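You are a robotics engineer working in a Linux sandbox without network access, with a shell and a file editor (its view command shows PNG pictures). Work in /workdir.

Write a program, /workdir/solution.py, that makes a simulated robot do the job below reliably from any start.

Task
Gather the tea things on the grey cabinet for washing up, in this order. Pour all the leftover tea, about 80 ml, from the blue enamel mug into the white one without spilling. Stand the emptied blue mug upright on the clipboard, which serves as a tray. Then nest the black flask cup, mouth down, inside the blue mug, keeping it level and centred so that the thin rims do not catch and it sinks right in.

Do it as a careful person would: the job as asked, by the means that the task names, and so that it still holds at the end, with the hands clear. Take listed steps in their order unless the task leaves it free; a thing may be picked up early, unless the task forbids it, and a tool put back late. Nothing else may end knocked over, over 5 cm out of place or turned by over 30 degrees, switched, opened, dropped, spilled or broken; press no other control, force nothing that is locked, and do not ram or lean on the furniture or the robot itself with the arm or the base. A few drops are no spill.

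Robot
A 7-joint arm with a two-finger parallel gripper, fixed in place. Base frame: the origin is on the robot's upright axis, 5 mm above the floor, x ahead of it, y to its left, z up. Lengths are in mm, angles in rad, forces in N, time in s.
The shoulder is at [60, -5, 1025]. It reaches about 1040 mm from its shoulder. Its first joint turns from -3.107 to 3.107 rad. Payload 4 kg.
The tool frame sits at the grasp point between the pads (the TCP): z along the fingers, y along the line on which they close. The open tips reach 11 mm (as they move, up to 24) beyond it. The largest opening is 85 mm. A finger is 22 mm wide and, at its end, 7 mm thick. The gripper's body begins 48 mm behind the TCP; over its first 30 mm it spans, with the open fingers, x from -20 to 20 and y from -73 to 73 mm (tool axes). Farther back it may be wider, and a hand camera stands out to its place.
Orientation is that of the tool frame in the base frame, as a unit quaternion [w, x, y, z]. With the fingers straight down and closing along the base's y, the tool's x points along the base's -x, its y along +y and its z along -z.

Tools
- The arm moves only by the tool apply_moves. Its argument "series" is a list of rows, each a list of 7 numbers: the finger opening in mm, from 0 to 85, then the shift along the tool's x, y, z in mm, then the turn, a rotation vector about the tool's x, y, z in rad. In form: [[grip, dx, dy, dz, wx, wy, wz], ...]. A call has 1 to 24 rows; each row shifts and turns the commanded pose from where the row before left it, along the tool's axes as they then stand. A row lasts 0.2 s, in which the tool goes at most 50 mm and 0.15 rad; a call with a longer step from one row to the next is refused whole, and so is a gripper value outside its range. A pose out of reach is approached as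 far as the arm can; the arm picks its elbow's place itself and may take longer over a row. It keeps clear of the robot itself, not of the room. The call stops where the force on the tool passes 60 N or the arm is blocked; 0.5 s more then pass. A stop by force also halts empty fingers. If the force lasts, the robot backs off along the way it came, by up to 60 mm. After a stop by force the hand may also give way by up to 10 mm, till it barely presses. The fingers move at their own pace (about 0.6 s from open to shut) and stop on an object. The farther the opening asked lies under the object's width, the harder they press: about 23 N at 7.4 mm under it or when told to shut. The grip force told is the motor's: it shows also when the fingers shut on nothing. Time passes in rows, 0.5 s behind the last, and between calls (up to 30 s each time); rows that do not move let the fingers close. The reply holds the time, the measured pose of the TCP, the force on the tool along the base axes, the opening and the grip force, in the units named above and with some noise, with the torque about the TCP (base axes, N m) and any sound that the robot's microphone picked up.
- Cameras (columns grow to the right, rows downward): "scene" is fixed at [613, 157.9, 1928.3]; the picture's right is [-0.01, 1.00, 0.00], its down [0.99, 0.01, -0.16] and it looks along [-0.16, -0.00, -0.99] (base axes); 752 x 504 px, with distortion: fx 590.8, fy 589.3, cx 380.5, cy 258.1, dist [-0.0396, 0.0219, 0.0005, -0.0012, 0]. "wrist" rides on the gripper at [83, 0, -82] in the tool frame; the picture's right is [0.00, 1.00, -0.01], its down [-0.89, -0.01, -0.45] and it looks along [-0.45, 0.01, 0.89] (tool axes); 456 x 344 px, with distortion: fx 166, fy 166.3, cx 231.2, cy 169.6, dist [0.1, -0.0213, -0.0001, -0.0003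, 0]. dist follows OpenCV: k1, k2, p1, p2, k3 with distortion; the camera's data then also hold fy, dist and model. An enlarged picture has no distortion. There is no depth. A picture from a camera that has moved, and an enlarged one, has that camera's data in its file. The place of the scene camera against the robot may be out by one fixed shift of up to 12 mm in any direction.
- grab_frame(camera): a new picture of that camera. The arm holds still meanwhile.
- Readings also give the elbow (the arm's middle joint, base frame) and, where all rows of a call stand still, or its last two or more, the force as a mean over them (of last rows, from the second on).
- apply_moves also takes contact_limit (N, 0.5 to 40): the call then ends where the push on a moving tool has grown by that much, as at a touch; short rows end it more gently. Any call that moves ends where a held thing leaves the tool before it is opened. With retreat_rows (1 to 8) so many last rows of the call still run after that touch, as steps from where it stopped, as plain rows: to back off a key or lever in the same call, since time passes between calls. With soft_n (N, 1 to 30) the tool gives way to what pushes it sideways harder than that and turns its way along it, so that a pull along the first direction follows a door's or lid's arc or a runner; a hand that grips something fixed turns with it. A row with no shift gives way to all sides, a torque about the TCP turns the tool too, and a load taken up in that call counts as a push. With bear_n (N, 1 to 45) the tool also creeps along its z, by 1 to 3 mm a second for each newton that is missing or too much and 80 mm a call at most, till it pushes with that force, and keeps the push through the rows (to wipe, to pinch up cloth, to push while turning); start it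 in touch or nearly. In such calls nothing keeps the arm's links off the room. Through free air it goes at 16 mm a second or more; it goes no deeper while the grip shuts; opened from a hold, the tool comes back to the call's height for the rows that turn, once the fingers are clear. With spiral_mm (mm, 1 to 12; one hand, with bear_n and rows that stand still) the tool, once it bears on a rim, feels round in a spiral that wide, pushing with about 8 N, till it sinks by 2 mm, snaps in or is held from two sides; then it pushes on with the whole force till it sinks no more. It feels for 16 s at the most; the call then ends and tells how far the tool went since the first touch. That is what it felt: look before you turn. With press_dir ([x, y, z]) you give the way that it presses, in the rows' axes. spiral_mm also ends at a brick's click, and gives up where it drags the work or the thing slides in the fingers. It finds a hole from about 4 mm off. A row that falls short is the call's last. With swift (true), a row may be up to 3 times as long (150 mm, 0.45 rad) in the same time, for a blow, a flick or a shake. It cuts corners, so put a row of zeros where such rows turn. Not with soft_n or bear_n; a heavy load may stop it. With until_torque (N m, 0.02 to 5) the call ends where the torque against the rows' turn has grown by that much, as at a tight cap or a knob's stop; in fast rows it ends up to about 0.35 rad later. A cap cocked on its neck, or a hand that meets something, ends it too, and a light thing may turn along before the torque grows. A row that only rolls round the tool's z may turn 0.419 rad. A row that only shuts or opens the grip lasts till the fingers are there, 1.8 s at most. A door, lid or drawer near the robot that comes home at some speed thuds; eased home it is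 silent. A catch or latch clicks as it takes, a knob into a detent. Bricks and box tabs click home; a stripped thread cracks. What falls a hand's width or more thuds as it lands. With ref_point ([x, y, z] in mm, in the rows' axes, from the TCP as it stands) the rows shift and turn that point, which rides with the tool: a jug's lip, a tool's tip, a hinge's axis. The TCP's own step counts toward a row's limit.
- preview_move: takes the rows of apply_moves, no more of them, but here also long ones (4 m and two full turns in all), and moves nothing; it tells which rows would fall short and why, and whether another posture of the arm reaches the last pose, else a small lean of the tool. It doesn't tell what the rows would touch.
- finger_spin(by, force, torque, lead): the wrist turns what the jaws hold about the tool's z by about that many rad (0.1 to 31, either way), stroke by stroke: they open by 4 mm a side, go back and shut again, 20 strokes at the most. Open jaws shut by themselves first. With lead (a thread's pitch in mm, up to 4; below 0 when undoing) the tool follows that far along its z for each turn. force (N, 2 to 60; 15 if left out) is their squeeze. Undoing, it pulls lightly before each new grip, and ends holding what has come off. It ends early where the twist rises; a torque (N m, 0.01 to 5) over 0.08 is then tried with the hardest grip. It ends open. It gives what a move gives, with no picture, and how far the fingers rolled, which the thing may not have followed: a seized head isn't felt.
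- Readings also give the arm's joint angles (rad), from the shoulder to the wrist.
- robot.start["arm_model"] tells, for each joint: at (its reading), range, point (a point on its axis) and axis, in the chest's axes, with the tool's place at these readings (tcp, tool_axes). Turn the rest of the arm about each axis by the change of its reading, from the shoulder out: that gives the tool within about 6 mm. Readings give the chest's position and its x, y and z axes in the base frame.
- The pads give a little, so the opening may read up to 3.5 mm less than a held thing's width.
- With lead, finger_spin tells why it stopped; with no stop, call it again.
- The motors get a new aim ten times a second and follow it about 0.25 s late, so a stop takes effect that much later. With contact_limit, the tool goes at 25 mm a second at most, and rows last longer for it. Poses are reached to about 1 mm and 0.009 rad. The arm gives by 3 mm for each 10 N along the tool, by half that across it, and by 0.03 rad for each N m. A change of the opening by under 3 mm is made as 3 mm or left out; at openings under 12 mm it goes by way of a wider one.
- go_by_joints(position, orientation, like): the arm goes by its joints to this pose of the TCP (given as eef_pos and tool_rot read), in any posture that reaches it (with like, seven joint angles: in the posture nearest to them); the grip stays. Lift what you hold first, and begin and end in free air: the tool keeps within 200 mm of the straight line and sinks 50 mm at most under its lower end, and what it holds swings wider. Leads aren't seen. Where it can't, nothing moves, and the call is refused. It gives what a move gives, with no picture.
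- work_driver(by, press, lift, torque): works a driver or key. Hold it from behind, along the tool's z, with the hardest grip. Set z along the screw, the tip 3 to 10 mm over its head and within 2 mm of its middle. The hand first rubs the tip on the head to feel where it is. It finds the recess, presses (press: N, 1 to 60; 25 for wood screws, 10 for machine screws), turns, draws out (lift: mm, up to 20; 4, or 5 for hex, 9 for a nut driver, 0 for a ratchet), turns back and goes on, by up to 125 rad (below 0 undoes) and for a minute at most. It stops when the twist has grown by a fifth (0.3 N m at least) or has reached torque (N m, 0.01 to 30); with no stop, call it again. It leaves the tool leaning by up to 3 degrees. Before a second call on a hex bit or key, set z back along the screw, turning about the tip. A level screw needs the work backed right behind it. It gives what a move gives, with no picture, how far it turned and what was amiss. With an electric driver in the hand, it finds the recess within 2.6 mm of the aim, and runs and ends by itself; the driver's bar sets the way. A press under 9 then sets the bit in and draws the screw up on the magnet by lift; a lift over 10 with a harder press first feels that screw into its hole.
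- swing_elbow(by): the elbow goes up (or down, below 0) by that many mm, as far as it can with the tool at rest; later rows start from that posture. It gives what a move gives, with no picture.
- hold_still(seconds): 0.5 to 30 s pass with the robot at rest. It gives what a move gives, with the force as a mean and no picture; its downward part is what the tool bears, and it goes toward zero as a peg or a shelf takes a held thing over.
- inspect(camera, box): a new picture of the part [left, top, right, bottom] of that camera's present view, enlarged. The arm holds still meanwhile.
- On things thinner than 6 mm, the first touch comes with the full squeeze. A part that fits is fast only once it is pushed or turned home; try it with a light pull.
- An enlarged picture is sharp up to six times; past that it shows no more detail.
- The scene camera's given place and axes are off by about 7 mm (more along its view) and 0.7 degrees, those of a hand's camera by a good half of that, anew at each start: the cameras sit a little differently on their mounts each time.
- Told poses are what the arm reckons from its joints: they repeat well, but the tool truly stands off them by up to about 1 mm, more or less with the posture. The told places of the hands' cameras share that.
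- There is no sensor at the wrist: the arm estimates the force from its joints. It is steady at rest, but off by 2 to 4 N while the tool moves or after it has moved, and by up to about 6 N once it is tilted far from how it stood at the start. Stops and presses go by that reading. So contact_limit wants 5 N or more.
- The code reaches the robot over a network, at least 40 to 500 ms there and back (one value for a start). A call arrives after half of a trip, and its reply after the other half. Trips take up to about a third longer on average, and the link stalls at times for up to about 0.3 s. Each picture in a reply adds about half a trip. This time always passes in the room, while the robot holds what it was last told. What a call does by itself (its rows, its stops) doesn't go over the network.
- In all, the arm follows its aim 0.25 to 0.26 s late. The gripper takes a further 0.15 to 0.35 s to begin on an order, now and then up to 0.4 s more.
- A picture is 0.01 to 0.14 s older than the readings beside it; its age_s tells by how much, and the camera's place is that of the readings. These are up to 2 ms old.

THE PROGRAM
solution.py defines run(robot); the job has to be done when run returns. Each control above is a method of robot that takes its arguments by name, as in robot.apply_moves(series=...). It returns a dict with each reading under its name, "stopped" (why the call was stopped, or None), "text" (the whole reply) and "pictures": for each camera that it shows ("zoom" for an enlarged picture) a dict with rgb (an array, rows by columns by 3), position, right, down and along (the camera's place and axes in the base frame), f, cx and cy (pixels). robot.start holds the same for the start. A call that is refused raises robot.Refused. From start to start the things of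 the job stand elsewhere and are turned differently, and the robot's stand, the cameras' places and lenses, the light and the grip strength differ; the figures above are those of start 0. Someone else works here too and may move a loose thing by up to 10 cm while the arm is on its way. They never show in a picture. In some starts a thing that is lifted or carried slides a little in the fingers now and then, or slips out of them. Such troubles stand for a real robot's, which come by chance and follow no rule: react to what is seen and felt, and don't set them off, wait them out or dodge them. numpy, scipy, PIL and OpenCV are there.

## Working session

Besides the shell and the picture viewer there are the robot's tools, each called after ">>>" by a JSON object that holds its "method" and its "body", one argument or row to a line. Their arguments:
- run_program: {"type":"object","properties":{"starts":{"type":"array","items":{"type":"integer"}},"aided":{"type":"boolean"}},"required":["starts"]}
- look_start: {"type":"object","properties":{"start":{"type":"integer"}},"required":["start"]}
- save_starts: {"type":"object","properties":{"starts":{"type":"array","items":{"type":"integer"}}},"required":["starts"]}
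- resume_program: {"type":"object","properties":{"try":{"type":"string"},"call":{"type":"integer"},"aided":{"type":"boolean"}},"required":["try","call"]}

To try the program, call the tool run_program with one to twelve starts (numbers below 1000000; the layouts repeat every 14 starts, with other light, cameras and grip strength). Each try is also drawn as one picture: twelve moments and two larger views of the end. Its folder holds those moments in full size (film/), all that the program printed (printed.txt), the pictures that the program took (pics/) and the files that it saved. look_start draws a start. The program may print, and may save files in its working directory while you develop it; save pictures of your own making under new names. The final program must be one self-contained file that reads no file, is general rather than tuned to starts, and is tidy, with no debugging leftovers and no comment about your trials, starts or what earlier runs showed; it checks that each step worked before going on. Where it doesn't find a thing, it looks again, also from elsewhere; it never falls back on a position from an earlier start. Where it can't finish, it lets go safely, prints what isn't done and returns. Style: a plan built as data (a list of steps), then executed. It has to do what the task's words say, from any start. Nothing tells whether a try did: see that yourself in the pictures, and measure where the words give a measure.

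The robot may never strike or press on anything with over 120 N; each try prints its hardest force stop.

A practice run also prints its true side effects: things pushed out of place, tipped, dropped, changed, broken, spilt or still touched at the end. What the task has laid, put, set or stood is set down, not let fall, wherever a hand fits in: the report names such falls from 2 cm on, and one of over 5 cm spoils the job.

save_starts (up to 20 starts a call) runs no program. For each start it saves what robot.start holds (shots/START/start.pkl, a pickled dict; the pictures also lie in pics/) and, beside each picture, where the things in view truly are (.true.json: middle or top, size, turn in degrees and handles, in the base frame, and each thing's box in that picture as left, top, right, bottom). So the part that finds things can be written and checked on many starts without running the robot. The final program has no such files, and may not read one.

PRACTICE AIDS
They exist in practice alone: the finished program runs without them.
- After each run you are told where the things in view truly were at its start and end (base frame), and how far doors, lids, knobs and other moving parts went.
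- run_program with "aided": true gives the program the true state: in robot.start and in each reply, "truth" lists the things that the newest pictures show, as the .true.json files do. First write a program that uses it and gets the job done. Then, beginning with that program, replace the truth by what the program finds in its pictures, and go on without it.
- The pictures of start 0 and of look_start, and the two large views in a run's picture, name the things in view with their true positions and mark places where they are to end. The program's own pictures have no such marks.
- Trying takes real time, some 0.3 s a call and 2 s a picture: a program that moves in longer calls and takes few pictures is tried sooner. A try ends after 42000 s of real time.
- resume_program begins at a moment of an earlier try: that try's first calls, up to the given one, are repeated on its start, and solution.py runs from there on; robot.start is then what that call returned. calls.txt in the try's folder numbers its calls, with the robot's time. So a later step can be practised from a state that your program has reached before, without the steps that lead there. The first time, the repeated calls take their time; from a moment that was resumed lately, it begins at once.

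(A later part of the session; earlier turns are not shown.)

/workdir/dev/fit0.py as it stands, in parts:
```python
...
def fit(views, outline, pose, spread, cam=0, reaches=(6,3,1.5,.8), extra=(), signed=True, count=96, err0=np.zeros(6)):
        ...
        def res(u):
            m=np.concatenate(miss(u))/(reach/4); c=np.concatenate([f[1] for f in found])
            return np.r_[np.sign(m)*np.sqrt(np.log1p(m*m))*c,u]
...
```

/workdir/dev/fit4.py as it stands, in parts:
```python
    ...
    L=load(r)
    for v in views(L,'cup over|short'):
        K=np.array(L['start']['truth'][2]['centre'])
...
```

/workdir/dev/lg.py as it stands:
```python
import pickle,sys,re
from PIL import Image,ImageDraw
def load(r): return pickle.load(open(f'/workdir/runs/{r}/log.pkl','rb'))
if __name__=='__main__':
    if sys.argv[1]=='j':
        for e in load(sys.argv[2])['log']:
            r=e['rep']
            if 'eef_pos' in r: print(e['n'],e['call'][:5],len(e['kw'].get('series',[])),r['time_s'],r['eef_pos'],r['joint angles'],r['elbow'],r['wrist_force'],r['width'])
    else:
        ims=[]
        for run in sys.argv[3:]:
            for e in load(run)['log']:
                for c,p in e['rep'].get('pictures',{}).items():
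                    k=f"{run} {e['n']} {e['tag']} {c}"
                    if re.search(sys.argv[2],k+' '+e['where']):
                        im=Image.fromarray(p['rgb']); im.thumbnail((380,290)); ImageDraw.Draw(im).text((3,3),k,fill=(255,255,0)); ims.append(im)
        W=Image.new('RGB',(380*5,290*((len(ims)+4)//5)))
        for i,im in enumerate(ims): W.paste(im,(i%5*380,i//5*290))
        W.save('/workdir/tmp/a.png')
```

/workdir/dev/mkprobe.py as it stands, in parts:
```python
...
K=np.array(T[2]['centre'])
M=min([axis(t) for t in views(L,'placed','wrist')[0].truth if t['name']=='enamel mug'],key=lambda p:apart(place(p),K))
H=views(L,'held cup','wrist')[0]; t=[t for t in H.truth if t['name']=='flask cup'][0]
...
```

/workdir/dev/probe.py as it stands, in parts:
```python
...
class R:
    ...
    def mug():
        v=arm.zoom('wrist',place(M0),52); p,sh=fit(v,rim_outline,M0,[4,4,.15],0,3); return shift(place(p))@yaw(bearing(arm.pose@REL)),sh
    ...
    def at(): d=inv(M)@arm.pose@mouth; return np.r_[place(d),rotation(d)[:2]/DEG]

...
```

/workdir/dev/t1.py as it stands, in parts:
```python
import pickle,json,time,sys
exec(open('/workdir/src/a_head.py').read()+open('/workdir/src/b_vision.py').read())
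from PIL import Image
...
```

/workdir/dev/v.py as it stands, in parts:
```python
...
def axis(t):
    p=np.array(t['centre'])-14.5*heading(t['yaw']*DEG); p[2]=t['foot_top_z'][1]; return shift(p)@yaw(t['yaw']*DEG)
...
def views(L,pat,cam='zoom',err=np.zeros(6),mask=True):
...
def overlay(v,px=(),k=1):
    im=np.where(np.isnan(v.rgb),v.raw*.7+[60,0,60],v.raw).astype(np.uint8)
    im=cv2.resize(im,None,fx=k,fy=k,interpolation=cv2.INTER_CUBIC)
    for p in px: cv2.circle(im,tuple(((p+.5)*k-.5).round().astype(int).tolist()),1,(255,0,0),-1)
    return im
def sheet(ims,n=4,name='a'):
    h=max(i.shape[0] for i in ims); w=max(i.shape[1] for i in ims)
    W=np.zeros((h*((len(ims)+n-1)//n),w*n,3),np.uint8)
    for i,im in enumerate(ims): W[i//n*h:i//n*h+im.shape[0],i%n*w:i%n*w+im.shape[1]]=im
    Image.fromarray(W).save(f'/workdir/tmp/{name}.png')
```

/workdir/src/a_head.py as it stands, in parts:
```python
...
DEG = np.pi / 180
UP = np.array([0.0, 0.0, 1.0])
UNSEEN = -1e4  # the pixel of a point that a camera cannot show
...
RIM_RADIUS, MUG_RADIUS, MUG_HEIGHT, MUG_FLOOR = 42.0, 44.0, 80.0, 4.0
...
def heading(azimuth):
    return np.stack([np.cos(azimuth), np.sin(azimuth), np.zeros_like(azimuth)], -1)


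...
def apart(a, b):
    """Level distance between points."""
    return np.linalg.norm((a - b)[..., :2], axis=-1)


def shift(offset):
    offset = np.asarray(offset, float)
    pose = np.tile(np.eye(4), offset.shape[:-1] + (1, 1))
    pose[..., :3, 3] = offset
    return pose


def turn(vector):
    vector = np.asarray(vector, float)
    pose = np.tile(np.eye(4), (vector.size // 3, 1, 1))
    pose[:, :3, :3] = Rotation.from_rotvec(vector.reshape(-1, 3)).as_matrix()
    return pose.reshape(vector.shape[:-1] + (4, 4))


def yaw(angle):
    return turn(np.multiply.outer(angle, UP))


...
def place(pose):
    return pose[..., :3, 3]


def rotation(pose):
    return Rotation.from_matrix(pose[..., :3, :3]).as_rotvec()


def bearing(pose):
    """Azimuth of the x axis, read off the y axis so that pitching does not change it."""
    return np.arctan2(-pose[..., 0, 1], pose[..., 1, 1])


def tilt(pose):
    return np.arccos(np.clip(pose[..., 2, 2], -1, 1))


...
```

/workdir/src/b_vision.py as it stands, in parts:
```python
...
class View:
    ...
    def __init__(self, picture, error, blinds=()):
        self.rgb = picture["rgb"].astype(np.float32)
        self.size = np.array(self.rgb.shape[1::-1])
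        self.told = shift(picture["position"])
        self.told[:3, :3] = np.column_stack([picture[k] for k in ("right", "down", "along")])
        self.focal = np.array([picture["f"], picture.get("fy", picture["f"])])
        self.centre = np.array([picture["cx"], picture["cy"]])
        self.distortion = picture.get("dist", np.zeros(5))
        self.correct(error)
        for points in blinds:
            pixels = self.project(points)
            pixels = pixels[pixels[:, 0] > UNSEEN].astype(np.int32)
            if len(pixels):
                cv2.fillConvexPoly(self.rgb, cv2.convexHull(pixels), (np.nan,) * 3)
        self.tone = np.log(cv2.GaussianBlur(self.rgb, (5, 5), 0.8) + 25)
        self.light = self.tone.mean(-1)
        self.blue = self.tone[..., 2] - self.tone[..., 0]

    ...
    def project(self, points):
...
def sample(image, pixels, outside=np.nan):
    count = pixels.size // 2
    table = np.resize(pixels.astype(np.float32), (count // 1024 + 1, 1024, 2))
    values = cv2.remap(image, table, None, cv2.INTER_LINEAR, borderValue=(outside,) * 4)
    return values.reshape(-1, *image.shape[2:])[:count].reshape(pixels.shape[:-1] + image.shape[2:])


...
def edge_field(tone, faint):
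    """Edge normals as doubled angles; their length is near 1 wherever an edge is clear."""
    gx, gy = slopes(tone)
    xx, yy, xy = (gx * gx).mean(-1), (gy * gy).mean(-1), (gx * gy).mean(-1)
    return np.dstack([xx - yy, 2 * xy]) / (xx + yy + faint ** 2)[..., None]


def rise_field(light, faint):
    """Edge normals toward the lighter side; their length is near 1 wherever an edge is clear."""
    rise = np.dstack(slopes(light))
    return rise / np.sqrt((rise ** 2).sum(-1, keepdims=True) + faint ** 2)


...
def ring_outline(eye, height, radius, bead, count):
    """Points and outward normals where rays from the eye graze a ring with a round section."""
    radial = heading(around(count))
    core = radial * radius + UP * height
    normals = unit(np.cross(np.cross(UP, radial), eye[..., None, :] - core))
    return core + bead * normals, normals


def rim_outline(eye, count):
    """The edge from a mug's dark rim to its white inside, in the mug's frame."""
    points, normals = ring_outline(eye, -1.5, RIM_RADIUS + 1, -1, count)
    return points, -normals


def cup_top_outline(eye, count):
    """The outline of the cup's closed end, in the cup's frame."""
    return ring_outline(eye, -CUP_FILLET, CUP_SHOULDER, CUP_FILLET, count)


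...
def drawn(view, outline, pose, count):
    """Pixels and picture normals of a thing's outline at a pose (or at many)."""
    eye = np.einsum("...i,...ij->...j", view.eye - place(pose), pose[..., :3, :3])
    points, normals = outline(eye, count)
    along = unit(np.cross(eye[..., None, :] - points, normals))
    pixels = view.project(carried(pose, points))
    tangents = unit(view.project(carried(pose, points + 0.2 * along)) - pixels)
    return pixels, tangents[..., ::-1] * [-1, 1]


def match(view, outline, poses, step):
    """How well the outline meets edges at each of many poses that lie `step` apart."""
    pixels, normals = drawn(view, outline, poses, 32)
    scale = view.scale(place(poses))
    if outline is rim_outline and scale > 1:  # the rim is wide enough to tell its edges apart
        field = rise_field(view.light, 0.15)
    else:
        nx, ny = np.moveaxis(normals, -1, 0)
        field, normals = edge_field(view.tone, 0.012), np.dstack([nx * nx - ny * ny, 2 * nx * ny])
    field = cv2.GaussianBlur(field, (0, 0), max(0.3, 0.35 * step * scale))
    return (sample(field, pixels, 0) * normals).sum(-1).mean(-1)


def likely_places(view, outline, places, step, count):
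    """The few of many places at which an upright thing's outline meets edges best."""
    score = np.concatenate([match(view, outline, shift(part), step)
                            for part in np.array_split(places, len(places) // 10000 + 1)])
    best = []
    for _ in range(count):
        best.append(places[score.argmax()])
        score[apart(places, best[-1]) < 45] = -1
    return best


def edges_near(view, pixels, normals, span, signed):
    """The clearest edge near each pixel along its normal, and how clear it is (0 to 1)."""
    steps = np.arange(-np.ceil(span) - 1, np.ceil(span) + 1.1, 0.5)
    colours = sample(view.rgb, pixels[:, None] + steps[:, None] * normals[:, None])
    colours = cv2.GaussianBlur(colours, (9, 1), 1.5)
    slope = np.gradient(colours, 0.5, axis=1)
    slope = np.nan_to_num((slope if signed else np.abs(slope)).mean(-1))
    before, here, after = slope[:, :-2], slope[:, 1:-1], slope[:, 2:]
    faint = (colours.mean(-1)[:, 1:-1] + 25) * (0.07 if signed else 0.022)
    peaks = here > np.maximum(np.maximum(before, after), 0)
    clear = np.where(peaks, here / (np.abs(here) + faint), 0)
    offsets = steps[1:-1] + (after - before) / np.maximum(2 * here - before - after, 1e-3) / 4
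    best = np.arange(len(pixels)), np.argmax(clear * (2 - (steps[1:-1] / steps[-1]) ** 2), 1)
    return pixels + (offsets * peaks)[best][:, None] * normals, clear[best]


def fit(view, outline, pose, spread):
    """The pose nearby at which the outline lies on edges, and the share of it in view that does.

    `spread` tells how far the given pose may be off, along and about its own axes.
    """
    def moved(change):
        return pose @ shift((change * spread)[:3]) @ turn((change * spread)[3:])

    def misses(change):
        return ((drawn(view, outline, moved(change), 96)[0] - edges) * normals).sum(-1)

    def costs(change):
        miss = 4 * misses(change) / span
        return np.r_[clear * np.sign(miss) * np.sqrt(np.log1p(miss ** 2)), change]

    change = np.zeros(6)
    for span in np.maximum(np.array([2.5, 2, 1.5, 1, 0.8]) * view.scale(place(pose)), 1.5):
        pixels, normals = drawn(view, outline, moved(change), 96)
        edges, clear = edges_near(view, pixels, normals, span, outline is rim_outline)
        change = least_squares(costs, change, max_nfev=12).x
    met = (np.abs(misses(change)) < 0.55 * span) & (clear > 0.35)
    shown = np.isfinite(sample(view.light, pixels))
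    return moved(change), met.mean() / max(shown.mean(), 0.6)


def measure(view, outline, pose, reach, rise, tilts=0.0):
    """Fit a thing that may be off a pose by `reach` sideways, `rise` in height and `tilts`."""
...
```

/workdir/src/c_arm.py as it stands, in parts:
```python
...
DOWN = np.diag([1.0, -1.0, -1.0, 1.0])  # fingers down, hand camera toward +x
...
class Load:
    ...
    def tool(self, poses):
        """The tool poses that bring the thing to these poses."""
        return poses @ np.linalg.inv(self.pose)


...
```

View /workdir/tmp/a.png

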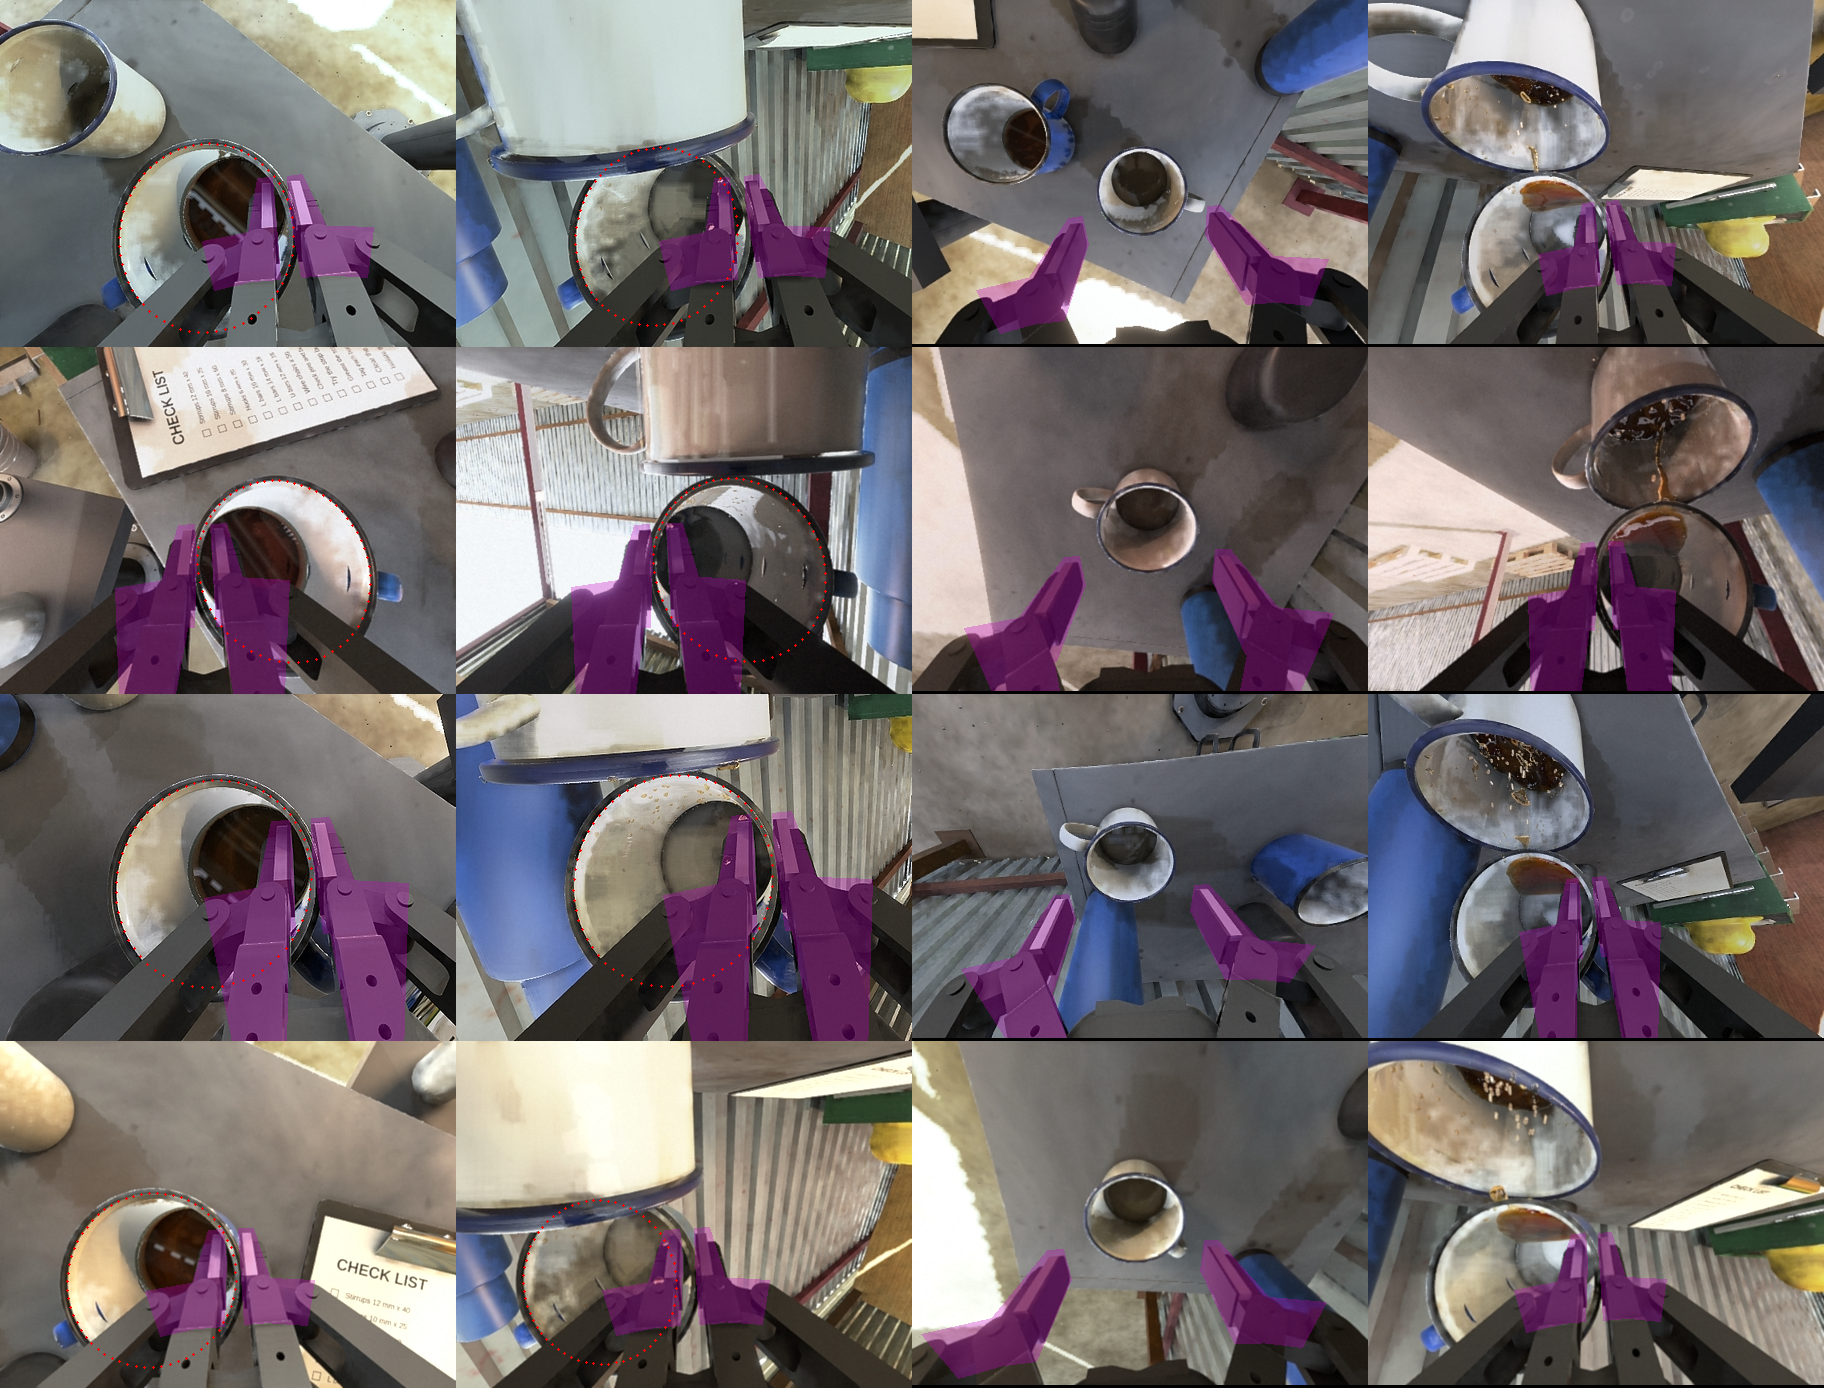

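```bash
cd /workdir/dev && cat > v2.py <<'E'
from v import *
ims=[]
for k,tag in ((1,'held mug'),(1,'held mug begin'),(2,'held mug'),(3,'held mug brink'),(10,'held mug brink'),(10,'held mug over')):
    v=views(load(f'007_start{k}'),tag)[0]
    x0=170 if k==2 else 40 if k==10 else 105
    y0=60 if k==3 else 120
    ims.append(cv2.resize(v.raw[y0:y0+200,x0:x0+220],None,fx=2.8,fy=2.8,interpolation=cv2.INTER_CUBIC))
sheet(ims,3)
E
python3 v2.py
```

```text
(no output)
```

View /workdir/tmp/a.png

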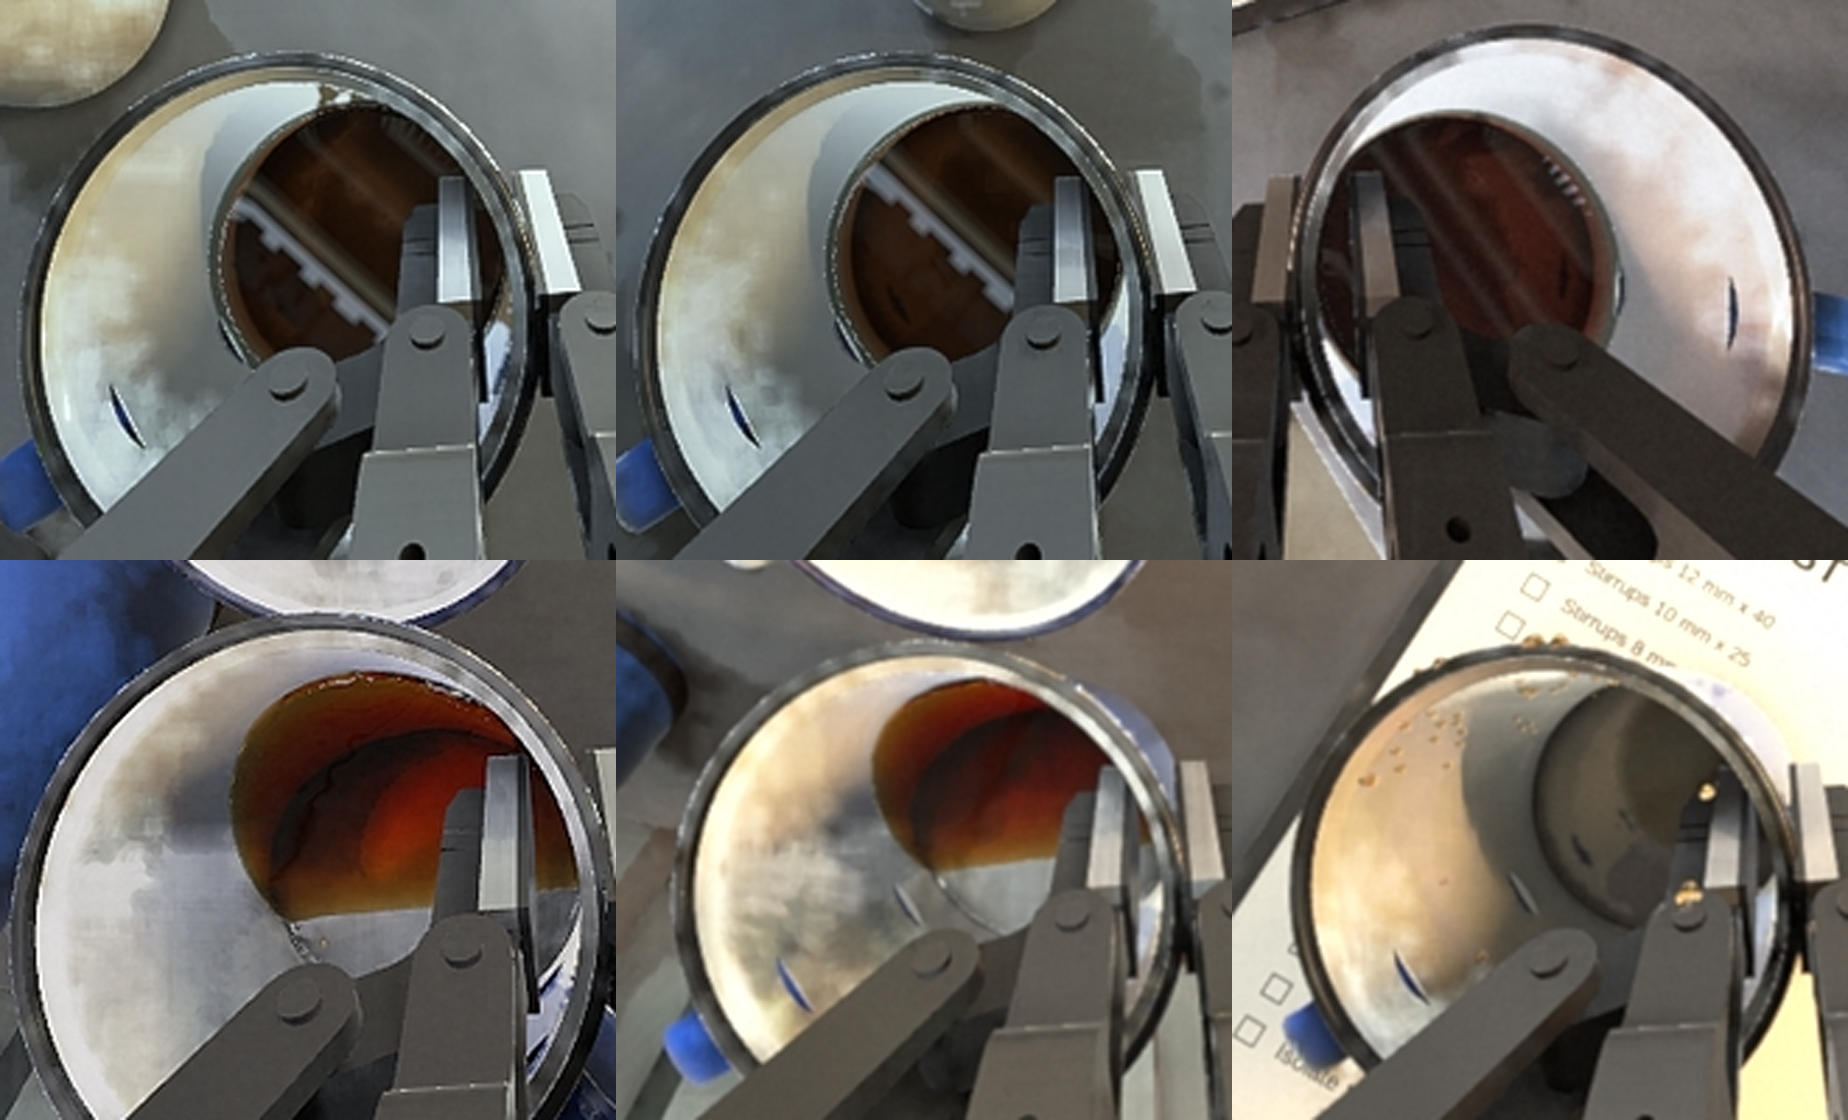

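```bash
cd /workdir/dev && cat > v3.py <<'E'
from v import *
ERR={1:[-.35,.33,-4.64,.02,0,.14],2:[-.79,2.05,-5.72,-.27,-.08,.12],3:[1.42,.04,1.16,-.02,.11,-.07],10:[2.64,-1.2,-5.5,-.57,.19,-.04]}
D=np.arange(-8,6,.05); acc=np.zeros((2,40,len(D))); cnt=np.zeros((2,40,1))+1e-6
for k,e in ERR.items():
    err=np.array(e)*[1,1,1,DEG,DEG,DEG]; L=load(f'007_start{k}'); T=L['start']['truth']; K=np.array(T[2]['centre'])
    M=min([axis(t) for t in views(L,'placed','wrist')[0].truth if t['name']=='enamel mug'],key=lambda p:apart(place(p),K))
    for v in views(L,'look .*mug|pregrasp|placed|short|cup over|.* white',err=err,mask=False):
        w='white' in v.tag
        P=axis(T[1]) if w else axis(T[0]) if v.tag[:3] in('loo','pre') else M
        p,sh=(p,0) if v.tag=='cup over' else measure(v,rim_outline,shift(place(P)),2,1)
        eye=v.eye-place(p); core,n=ring_outline(eye,-1.5,43,0,360); th=np.arcsin(-n[:,2])/DEG
        prof=v.at(v.rgb,place(p)+core[:,None]+D[:,None]*n[:,None]); g=np.abs(np.gradient(prof,.05,axis=1)).mean(-1); g=g/(g+30)
        for t,row in zip(th,g):
            if np.isfinite(row).all(): b=int(np.clip(t/3+20,0,39)); acc[int(w),b]+=row; cnt[int(w),b]+=1
im=(acc/cnt*330).clip(0,255).astype(np.uint8); out=[]
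for a in im:
    a=cv2.cvtColor(cv2.resize(a,(len(D)*3,800),interpolation=cv2.INTER_NEAREST),cv2.COLOR_GRAY2RGB)
    for d in range(-8,6): cv2.putText(a,str(d),(int((d+8)*60),15),0,.5,(255,255,0)); cv2.line(a,(int((d+8)*60),0),(int((d+8)*60),800),(90,90,0))
    for t in range(-60,60,15): cv2.putText(a,str(t),(2,int((t+60)/120*800)+5),0,.5,(0,255,255))
    for (h,r,b) in ((-1.5,43,-1),(-1.8,43.2,1.8),(-9,46.7,-8)):
        for t in range(-60,60,2): cv2.circle(a,(int(((r-43)*np.cos(t*DEG)-(h+1.5)*np.sin(t*DEG)+b+8)*60),int((t+60)/120*800)),1,(255,0,0))
    out.append(a)
sheet(out,2)
E
python3 v3.py
```

```text
(no output)
```

View /workdir/tmp/a.png

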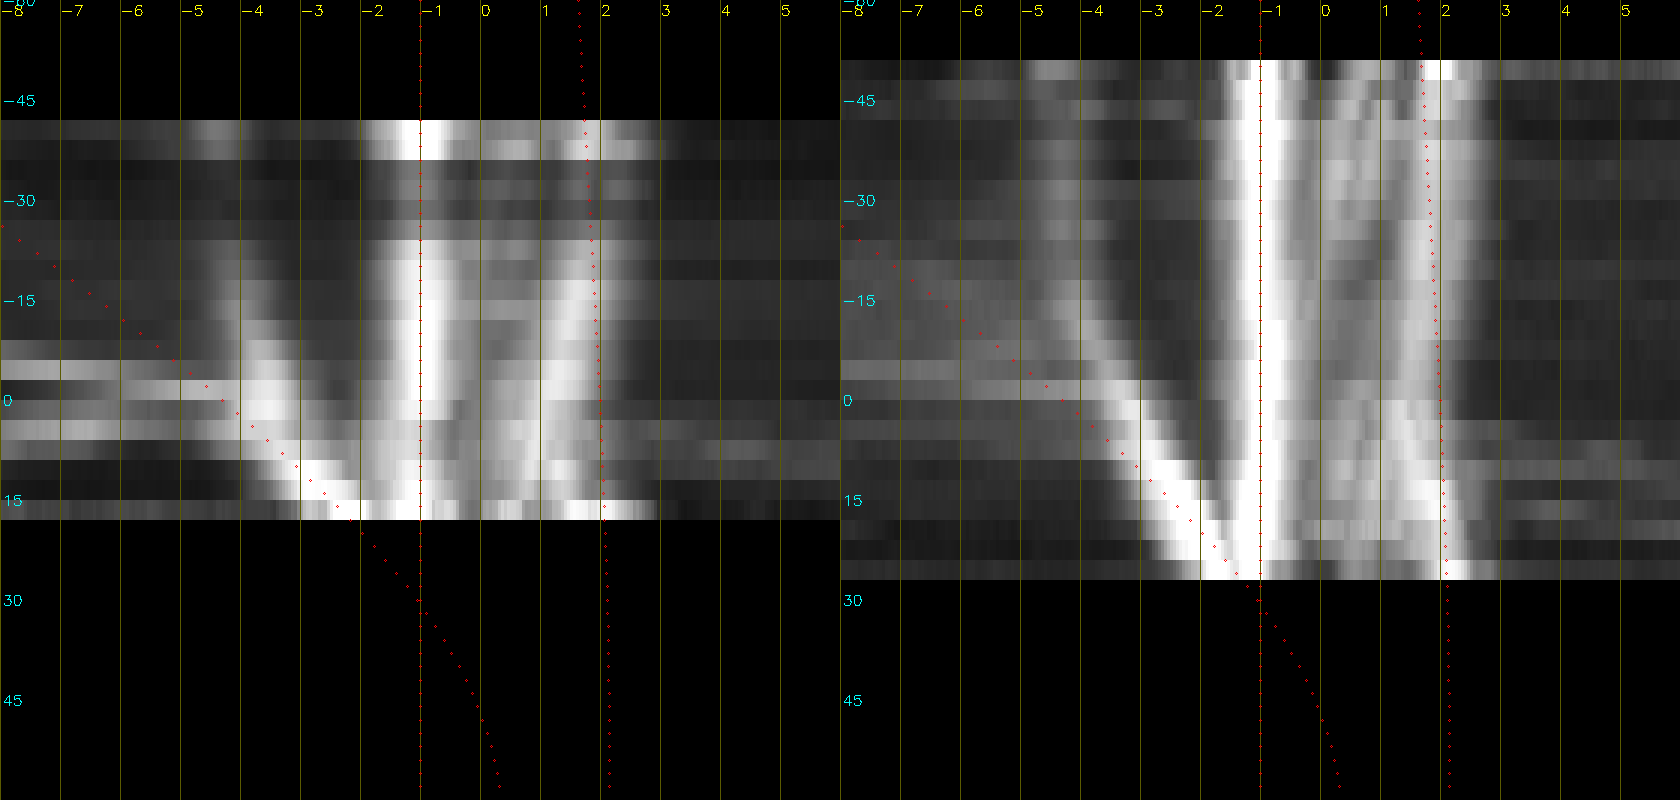

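```bash
cd /workdir && python3 - <<'E'
p='/workdir/src/b_vision.py'; s=open(p).read()
def rep(a,b):
    global s
    assert a in s,a
    s=s.replace(a,b)
a=s.index("def rim_outline"); b=s.index("def cup_top_outline")
s=s[:a]+'''def rim_outline(eye, count):
    """A mug's rim in its frame: the edge from dark to white, then the outer edge and the throat."""
    edge, normals = ring_outline(eye, -1.5, RIM_RADIUS + 1, -1, count)
    rings = [(edge, -normals), ring_outline(eye, -1.5, RIM_RADIUS + 1, 1.6, count // 2),
             ring_outline(eye, -4.3, RIM_RADIUS - 2.5, 0, count // 2)]
    return [np.concatenate(parts, -2) for parts in zip(*rings)]


'''+s[b:]
rep('''    """Pixels and picture normals of a thing's outline at a pose (or at many)."""''','''    """An outline at a pose (or at many): pixels, normals, and which of these point to the light."""''')
rep('''    return pixels, tangents[..., ::-1] * [-1, 1]
''','''    signed = np.arange(pixels.shape[-2]) < (count if outline is rim_outline else 0)
    return pixels, tangents[..., ::-1] * [-1, 1], signed[:, None]
''')
a=s.index("    pixels, normals = drawn(view, outline, poses, 32)"); b=s.index("def likely_places")
s=s[:a]+'''    pixels, normals, signed = drawn(view, outline, poses, 32)
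    scale = view.scale(place(poses))
    signed = signed & (scale > 1)  # from afar the edges of a rim run together
    field = np.dstack([rise_field(view.light, 0.08), edge_field(view.tone, 0.012)])
    found = sample(cv2.GaussianBlur(field, (0, 0), max(0.3, 0.35 * step * scale)), pixels, 0)
    nx, ny = np.moveaxis(normals, -1, 0)
    doubled = np.dstack([nx * nx - ny * ny, 2 * nx * ny])
    return np.where(signed, 2 * found[..., :2] * normals, found[..., 2:] * doubled).mean((1, 2))


'''+s[b:]
rep('''np.nan_to_num((slope if signed else np.abs(slope)).mean(-1))''','''np.nan_to_num(np.where(signed, slope.mean(-1), np.abs(slope).mean(-1)))''')
rep('''(0.07 if signed else 0.022)''','''np.where(signed, 0.07, 0.022)''')
rep('''        pixels, normals = drawn(view, outline, moved(change), 96)
        edges, clear = edges_near(view, pixels, normals, span, outline is rim_outline)''','''        pixels, normals, signed = drawn(view, outline, moved(change), 96)
        edges, clear = edges_near(view, pixels, normals, span, signed)''')
rep('''            pixels = self.project(points)
            pixels = pixels[pixels[:, 0] > UNSEEN].astype(np.int32)''','''            pixels = self.project(np.linspace(points, points[:, None], 12))
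            pixels = pixels[pixels[..., 0] > UNSEEN].astype(np.int32)''')
open(p,'w').write(s)
E
cd dev && python3 v1.py
```

```text
1
   survey blue mug   [-6.33 18.46 -6.8 ] 0.94 other 0.62 (  -1 0.69) (  -3 0.15) t0.4
   survey white mug  [-4.66 18.09 -6.84] 0.93 other 0.49 (  26 0.01) (  -2 0.40) t0.4
   survey cup        [-3.65 19.16 -8.12] 0.79 other 0.29 ( 164 0.01) (  -4 0.03) t0.4
   look white mug    [ 0.1   0.51 -0.29] 0.90 other 0.50 (  32 0.01) (  -2 0.31) t0.6
   look blue mug     [-0.31 -0.25 -0.38] 0.91 other 0.63 (   5 0.35) (  -3 0.10) t0.5
   look blue mug     [-0.51 -0.15 -0.06] 0.84 other 0.88 (  -1 0.58) ( -93 0.10) t0.5
   look blue mug     [-0.61 -0.25 -0.08] 0.83 other 0.92 (  -1 0.58) (  53 0.10) t0.4
   pregrasp          [-0.48 -0.18 -0.21] 0.92 other 0.61 (  37 0.05) (  35 0.09) t0.5
   look cup          [ 0.17 -0.41 -0.93] 0.78 other 0.12 (-160 0.02) (  74 0.04) t0.5
   pregrasp cup      [ 0.52 -1.1   0.58] 0.91 other 0.12 (-156 0.02) (  58 0.07) t0.6
   held mug          [ 0.49  1.06 -1.87] [-4.09 -0.52 -0.  ] 0.85
   held mug begin    [ 1.51  2.64 -5.67] [-1.71  2.89 -0.  ] 0.82
   held mug brink    [ 2.35  1.51 -4.71] [-1.3   1.95  0.  ] 0.75
   held mug poured   [ -2.31   5.69 -11.69] [ 0.25 -1.43  0.  ] 0.47
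   held mug over     [ 1.99  2.69 -4.94] [-2.03  2.72  0.  ] 0.77
2
   survey blue mug   [ 8.07  5.85 -3.77] 0.47 other 0.56 (   0 0.56) (  -2 0.09) t0.4
   survey white mug  [ 10.17  11.21 -23.37] 0.89 other 0.47 ( -18 0.02) (   0 0.61) t0.4
   survey cup        [ 11.05  14.8  -30.45] 0.84 other 0.26 (  94 0.01) (  96 0.04) t0.4
   look white mug    [ 0.69 -0.36 -0.88] 0.83 other 0.41 ( -36 0.01) (   2 0.53) t0.5
   look blue mug     [-0.44 -0.15 -0.79] 0.84 other 0.75 (   0 0.45) (  -4 0.06) t0.5
   look blue mug     [-0.56  0.01 -0.57] 0.80 other 0.78 (   0 0.35) (-134 0.10) t0.5
   look blue mug     [-0.52 -0.06 -0.43] 0.74 other 0.94 (  -2 0.51) (  -4 0.11) t0.5
   pregrasp          [-0.29 -0.2  -0.  ] 0.78 other 0.87 (   2 0.09) ( 128 0.06) t0.5
   look cup          [ 0.48 -1.05 -0.27] 0.82 other 0.19 (  28 0.02) ( -60 0.05) t0.6
   pregrasp cup      [ 0.22 -1.2  -0.6 ] 0.84 other 0.21 (-174 0.02) ( -60 0.09) t0.7
   held mug          [ 2.8  -1.15 -7.54] [ 0.47  1.8  -0.  ] 0.75
   held mug begin    [ 2.25 -0.99 -6.11] [ 1.05  0.82 -0.  ] 0.82
   held mug brink    [ 3.55 -1.78 -6.26] [0.88 2.69 0.  ] 0.80
   held mug poured   [ 3.21 -1.74 -6.31] [ 2.04  1.21 -0.  ] 0.76
   held mug over     [ 1.01 -2.15 -8.71] [ 0.91 -6.64  0.  ] 0.80
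3
   survey blue mug   [ 2.18 11.22 -7.13] 0.96 other 0.62 (   0 0.48) ( -70 0.05) t0.4
   survey white mug  [ 3.35 10.01 -7.71] 0.97 other 0.48 (  40 0.04) (   0 0.53) t0.4
   survey cup        [  8.48  14.37 -16.21] 0.63 other 0.22 (-170 0.02) (-108 0.05) t0.5
   look white mug    [ 0.15  0.68 -0.16] 0.92 other 0.49 (  82 0.08) (   2 0.47) t0.5
   look blue mug     [ 0.09  0.37 -0.23] 0.89 other 0.42 (   4 0.45) (   2 0.14) t0.5
   look blue mug     [0.46 0.33 0.13] 0.89 other 0.88 (   0 0.41) ( -48 0.07) t0.5
   look blue mug     [0.43 0.17 0.05] 0.88 other 0.97 (   2 0.39) (   2 0.09) t0.4
   pregrasp          [0.41 0.3  0.15] 0.91 other 0.73 (   2 0.48) ( -64 0.13) t0.5
   look cup          [ 0.6   1.22 -0.25] 0.90 other 0.14 (-110 0.01) (  22 0.04) t0.5
   pregrasp cup      [ 0.6   1.12 -0.07] 0.88 other 0.17 (-114 0.01) (-154 0.03) t0.6
   held mug          [ 2.69  1.91 -6.09] [-0.25  2.17 -0.  ] 0.77
   held mug begin    [ 2.86  1.6  -5.31] [-1.06  2.28  0.  ] 0.79
   held mug brink    [ 2.03  1.54 -5.52] [-1.95  2.03 -0.  ] 0.75
   held mug poured   [ 2.03  1.88 -5.48] [-1.68  1.49 -0.  ] 0.67
   held mug over     [ 3.13  2.02 -5.47] [-1.61  2.14  0.  ] 0.74
10
   survey blue mug   [  8.01 -12.35 -12.51] 0.96 other 0.53 (  -1 0.64) (  57 0.05) t0.4
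   survey white mug  [ 11.12 -14.15 -12.83] 0.98 other 0.53 ( -10 0.05) (  -2 0.41) t0.4
   survey cup        [10.05 -9.03 -6.91] 0.63 other 0.19 ( -36 0.01) ( 130 0.07) t0.4
   look white mug    [-0.14  0.36 -0.6 ] 0.86 other 0.47 ( -14 0.03) (  -2 0.42) t0.5
   look blue mug     [-0.41 -0.11 -0.69] 0.81 other 0.52 (  -1 0.46) (  23 0.04) t0.5
   look blue mug     [-0.65 -0.08 -0.27] 0.80 other 0.79 (  -1 0.67) (  -9 0.29) t0.5
   look blue mug     [-0.46 -0.01 -0.74] 0.81 other 0.76 (  -1 0.69) (-101 0.05) t0.5
   pregrasp          [-0.53 -0.07 -0.46] 0.87 other 0.81 ( -27 0.04) (  81 0.06) t0.5
   look cup          [-0.43 -0.67  0.81] 0.82 other 0.15 ( -46 0.05) (  36 0.11) t0.7
   pregrasp cup      [-0.18  0.37 -0.28] 0.86 other 0.15 ( -46 0.05) (  22 0.25) t0.6
   held mug          [ 2.07  4.05 -4.55] [-2.68  1.97  0.  ] 0.77
   held mug begin    [ 0.78  4.47 -3.92] [-3.63 -1.18 -0.  ] 0.81
   held mug brink    [ 0.71  4.39 -5.03] [-3.15 -1.39  0.  ] 0.78
   held mug poured   [-0.92  2.43 -2.75] [-2.73 -4.79 -0.  ] 0.61
   held mug over     [ 0.52  5.31 -4.93] [-3.62 -3.12 -0.  ] 0.78
```

```bash
cd /workdir/dev && cat > v4.py <<'E'
from v import *
ERR={1:[-.35,.33,-4.64,.02,0,.14],2:[-.79,2.05,-5.72,-.27,-.08,.12],3:[1.42,.04,1.16,-.02,.11,-.07],10:[2.64,-1.2,-5.5,-.57,.19,-.04]}
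rng=np.random.default_rng(0); ims=[]
for k,e in ERR.items():
    err=np.array(e)*[1,1,1,DEG,DEG,DEG]; L=load(f'007_start{k}'); T=L['start']['truth']; B=axis(T[0])
    g=views(L,'pregrasp')[0].tool; rel=inv(shift(-60*UP)@g)@shift(place(B))@yaw(bearing(g@DOWN)); h=bearing(B)-bearing(g@DOWN)
    for v,w in list(zip(views(L,'held mug.*',err=err),views(L,'held mug.*','wrist')))[1::3]:
        t=min([t for t in w.truth if t['name']=='enamel mug'],key=lambda t:np.linalg.norm(t['centre']-place(v.tool@rel)))
        p0,sh=measure(v,rim_outline,v.tool@rel,16,15,.1); res=[]
        for i in range(30):
            d=rng.normal(size=5)*[1.5,1.5,3,.05,.05]*(i>0)
            p,sh=fit(v,rim_outline,p0@shift(d[:3])@turn([*d[3:],0]),np.array([3,3,3,.1,.1,0]))
            res.append((match(v,rim_outline,p[None],.5)[0],sh,p,i))
        res.sort(key=lambda r:-r[0]); print(k,v.tag,'true tilt',t['tilt']); seen=[]
        for m,sh,p,i in res:
            if any(np.linalg.norm(place(p)-q)<1 for q in seen) and i: continue
            seen.append(place(p)); d=inv(v.tool@rel)@p
            if len(seen)<4 or not i: print('    %d %.2f %.2f'%(i,m,sh),place(d),rotation(d)[:2]/DEG,'tilt %.1f'%(tilt(p)/DEG),'err',(inv(p)@[*t['centre'],1])[:3]-(14.5*heading(h)-40*UP))
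        if 'begin' in v.tag: ims.append(overlay(v,drawn(v,rim_outline,res[0][2],128)[0],3)[150:,150:1250])
sheet(ims,2)
E
python3 v4.py
```

```text
1 held mug begin true tilt 4
    12 0.39 0.88 [ 0.27  1.22 -1.39] [-4.53 -0.39] tilt 5.2 err [-0.6   0.44 -1.06]
    6 0.38 0.80 [ 1.61  2.77 -5.99] [-1.53  3.16] tilt 4.0 err [ 0.36 -3.42  2.38]
    0 0.38 0.80 [ 1.62  2.77 -5.98] [-1.57  3.17] tilt 4.1 err [ 0.37 -3.4   2.37]
1 held mug over true tilt 5
    3 0.41 0.79 [ 2.11  2.77 -5.29] [-1.69  3.04] tilt 3.6 err [ 0.79 -3.02  2.14]
    0 0.41 0.77 [ 1.98  2.69 -4.85] [-2.17  2.7 ] tilt 3.7 err [ 0.71 -2.62  1.83]
    28 0.39 0.83 [ 0.74  1.27 -1.04] [-4.41 -0.62] tilt 5.2 err [-0.3   0.56 -1.01]
2 held mug begin true tilt 5
    4 0.39 0.81 [ 2.81 -1.16 -6.9 ] [0.32 1.9 ] tilt 1.8 err [0.59 2.5  3.8 ]
    9 0.38 0.85 [ 0.47 -0.36 -3.18] [ 3.75 -2.5 ] tilt 4.9 err [ 0.08 -0.68  1.14]
    23 0.38 0.85 [ 2.25 -1.04 -6.04] [1.22 0.85] tilt 1.6 err [0.51 1.79 3.2 ]
    0 0.38 0.82 [ 2.24 -1.   -6.06] [1.11 0.85] tilt 1.5 err [0.52 1.82 3.2 ]
2 held mug over true tilt 12
    12 0.40 0.80 [ 0.93 -2.12 -8.5 ] [ 1.15 -6.76] tilt 7.1 err [2.24 3.28 4.55]
    0 0.40 0.81 [ 0.91 -2.13 -8.44] [ 1.24 -6.78] tilt 7.1 err [2.24 3.23 4.5 ]
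    19 0.39 0.80 [ 0.29 -1.64 -7.2 ] [ 2.02 -7.94] tilt 8.4 err [1.98 2.21 3.39]
3 held mug begin true tilt 4
    15 0.40 0.79 [ 2.85  1.61 -5.25] [-1.16  2.28] tilt 2.1 err [ 0.28 -4.43  2.99]
    0 0.40 0.79 [ 2.84  1.61 -5.23] [-1.2   2.27] tilt 2.1 err [ 0.28 -4.41  2.96]
    16 0.40 0.91 [ 0.83  0.54 -1.28] [-4.4  -1.23] tilt 4.7 err [-0.07 -0.95 -1.02]
3 held mug over true tilt 5
    7 0.44 0.77 [ 3.21  1.92 -5.91] [-0.86  2.09] tilt 2.0 err [ 0.36 -4.04  3.15]
    0 0.43 0.72 [ 3.07  2.05 -5.32] [-1.88  2.05] tilt 2.7 err [ 0.5  -3.49  2.32]
    6 0.41 0.86 [ 0.93  0.55 -1.69] [-3.96 -2.25] tilt 5.2 err [-0.28 -0.41 -0.92]
10 held mug begin true tilt 6
    1 0.34 0.82 [-0.16  2.67 -0.37] [-5.28 -3.44] tilt 6.3 err [-0.34  1.9  -0.92]
    24 0.30 0.53 [-0.93  3.27 -9.9 ] [ 5.31 -0.53] tilt 5.2 err [ 2.6  -5.65  6.32]
    0 0.29 0.80 [ 0.75  4.42 -3.78] [-3.74 -1.25] tilt 4.0 err [ 0.39 -1.19  1.75]
10 held mug over true tilt 7
    24 0.38 0.87 [-0.44  3.3  -1.11] [-5.34 -5.42] tilt 7.7 err [-0.51  1.53 -0.44]
    26 0.34 0.76 [ 0.49  5.27 -4.71] [-3.85 -3.16] tilt 5.1 err [ 0.36 -1.74  2.44]
    0 0.34 0.76 [ 0.49  5.27 -4.68] [-3.88 -3.15] tilt 5.1 err [ 0.36 -1.71  2.41]
```

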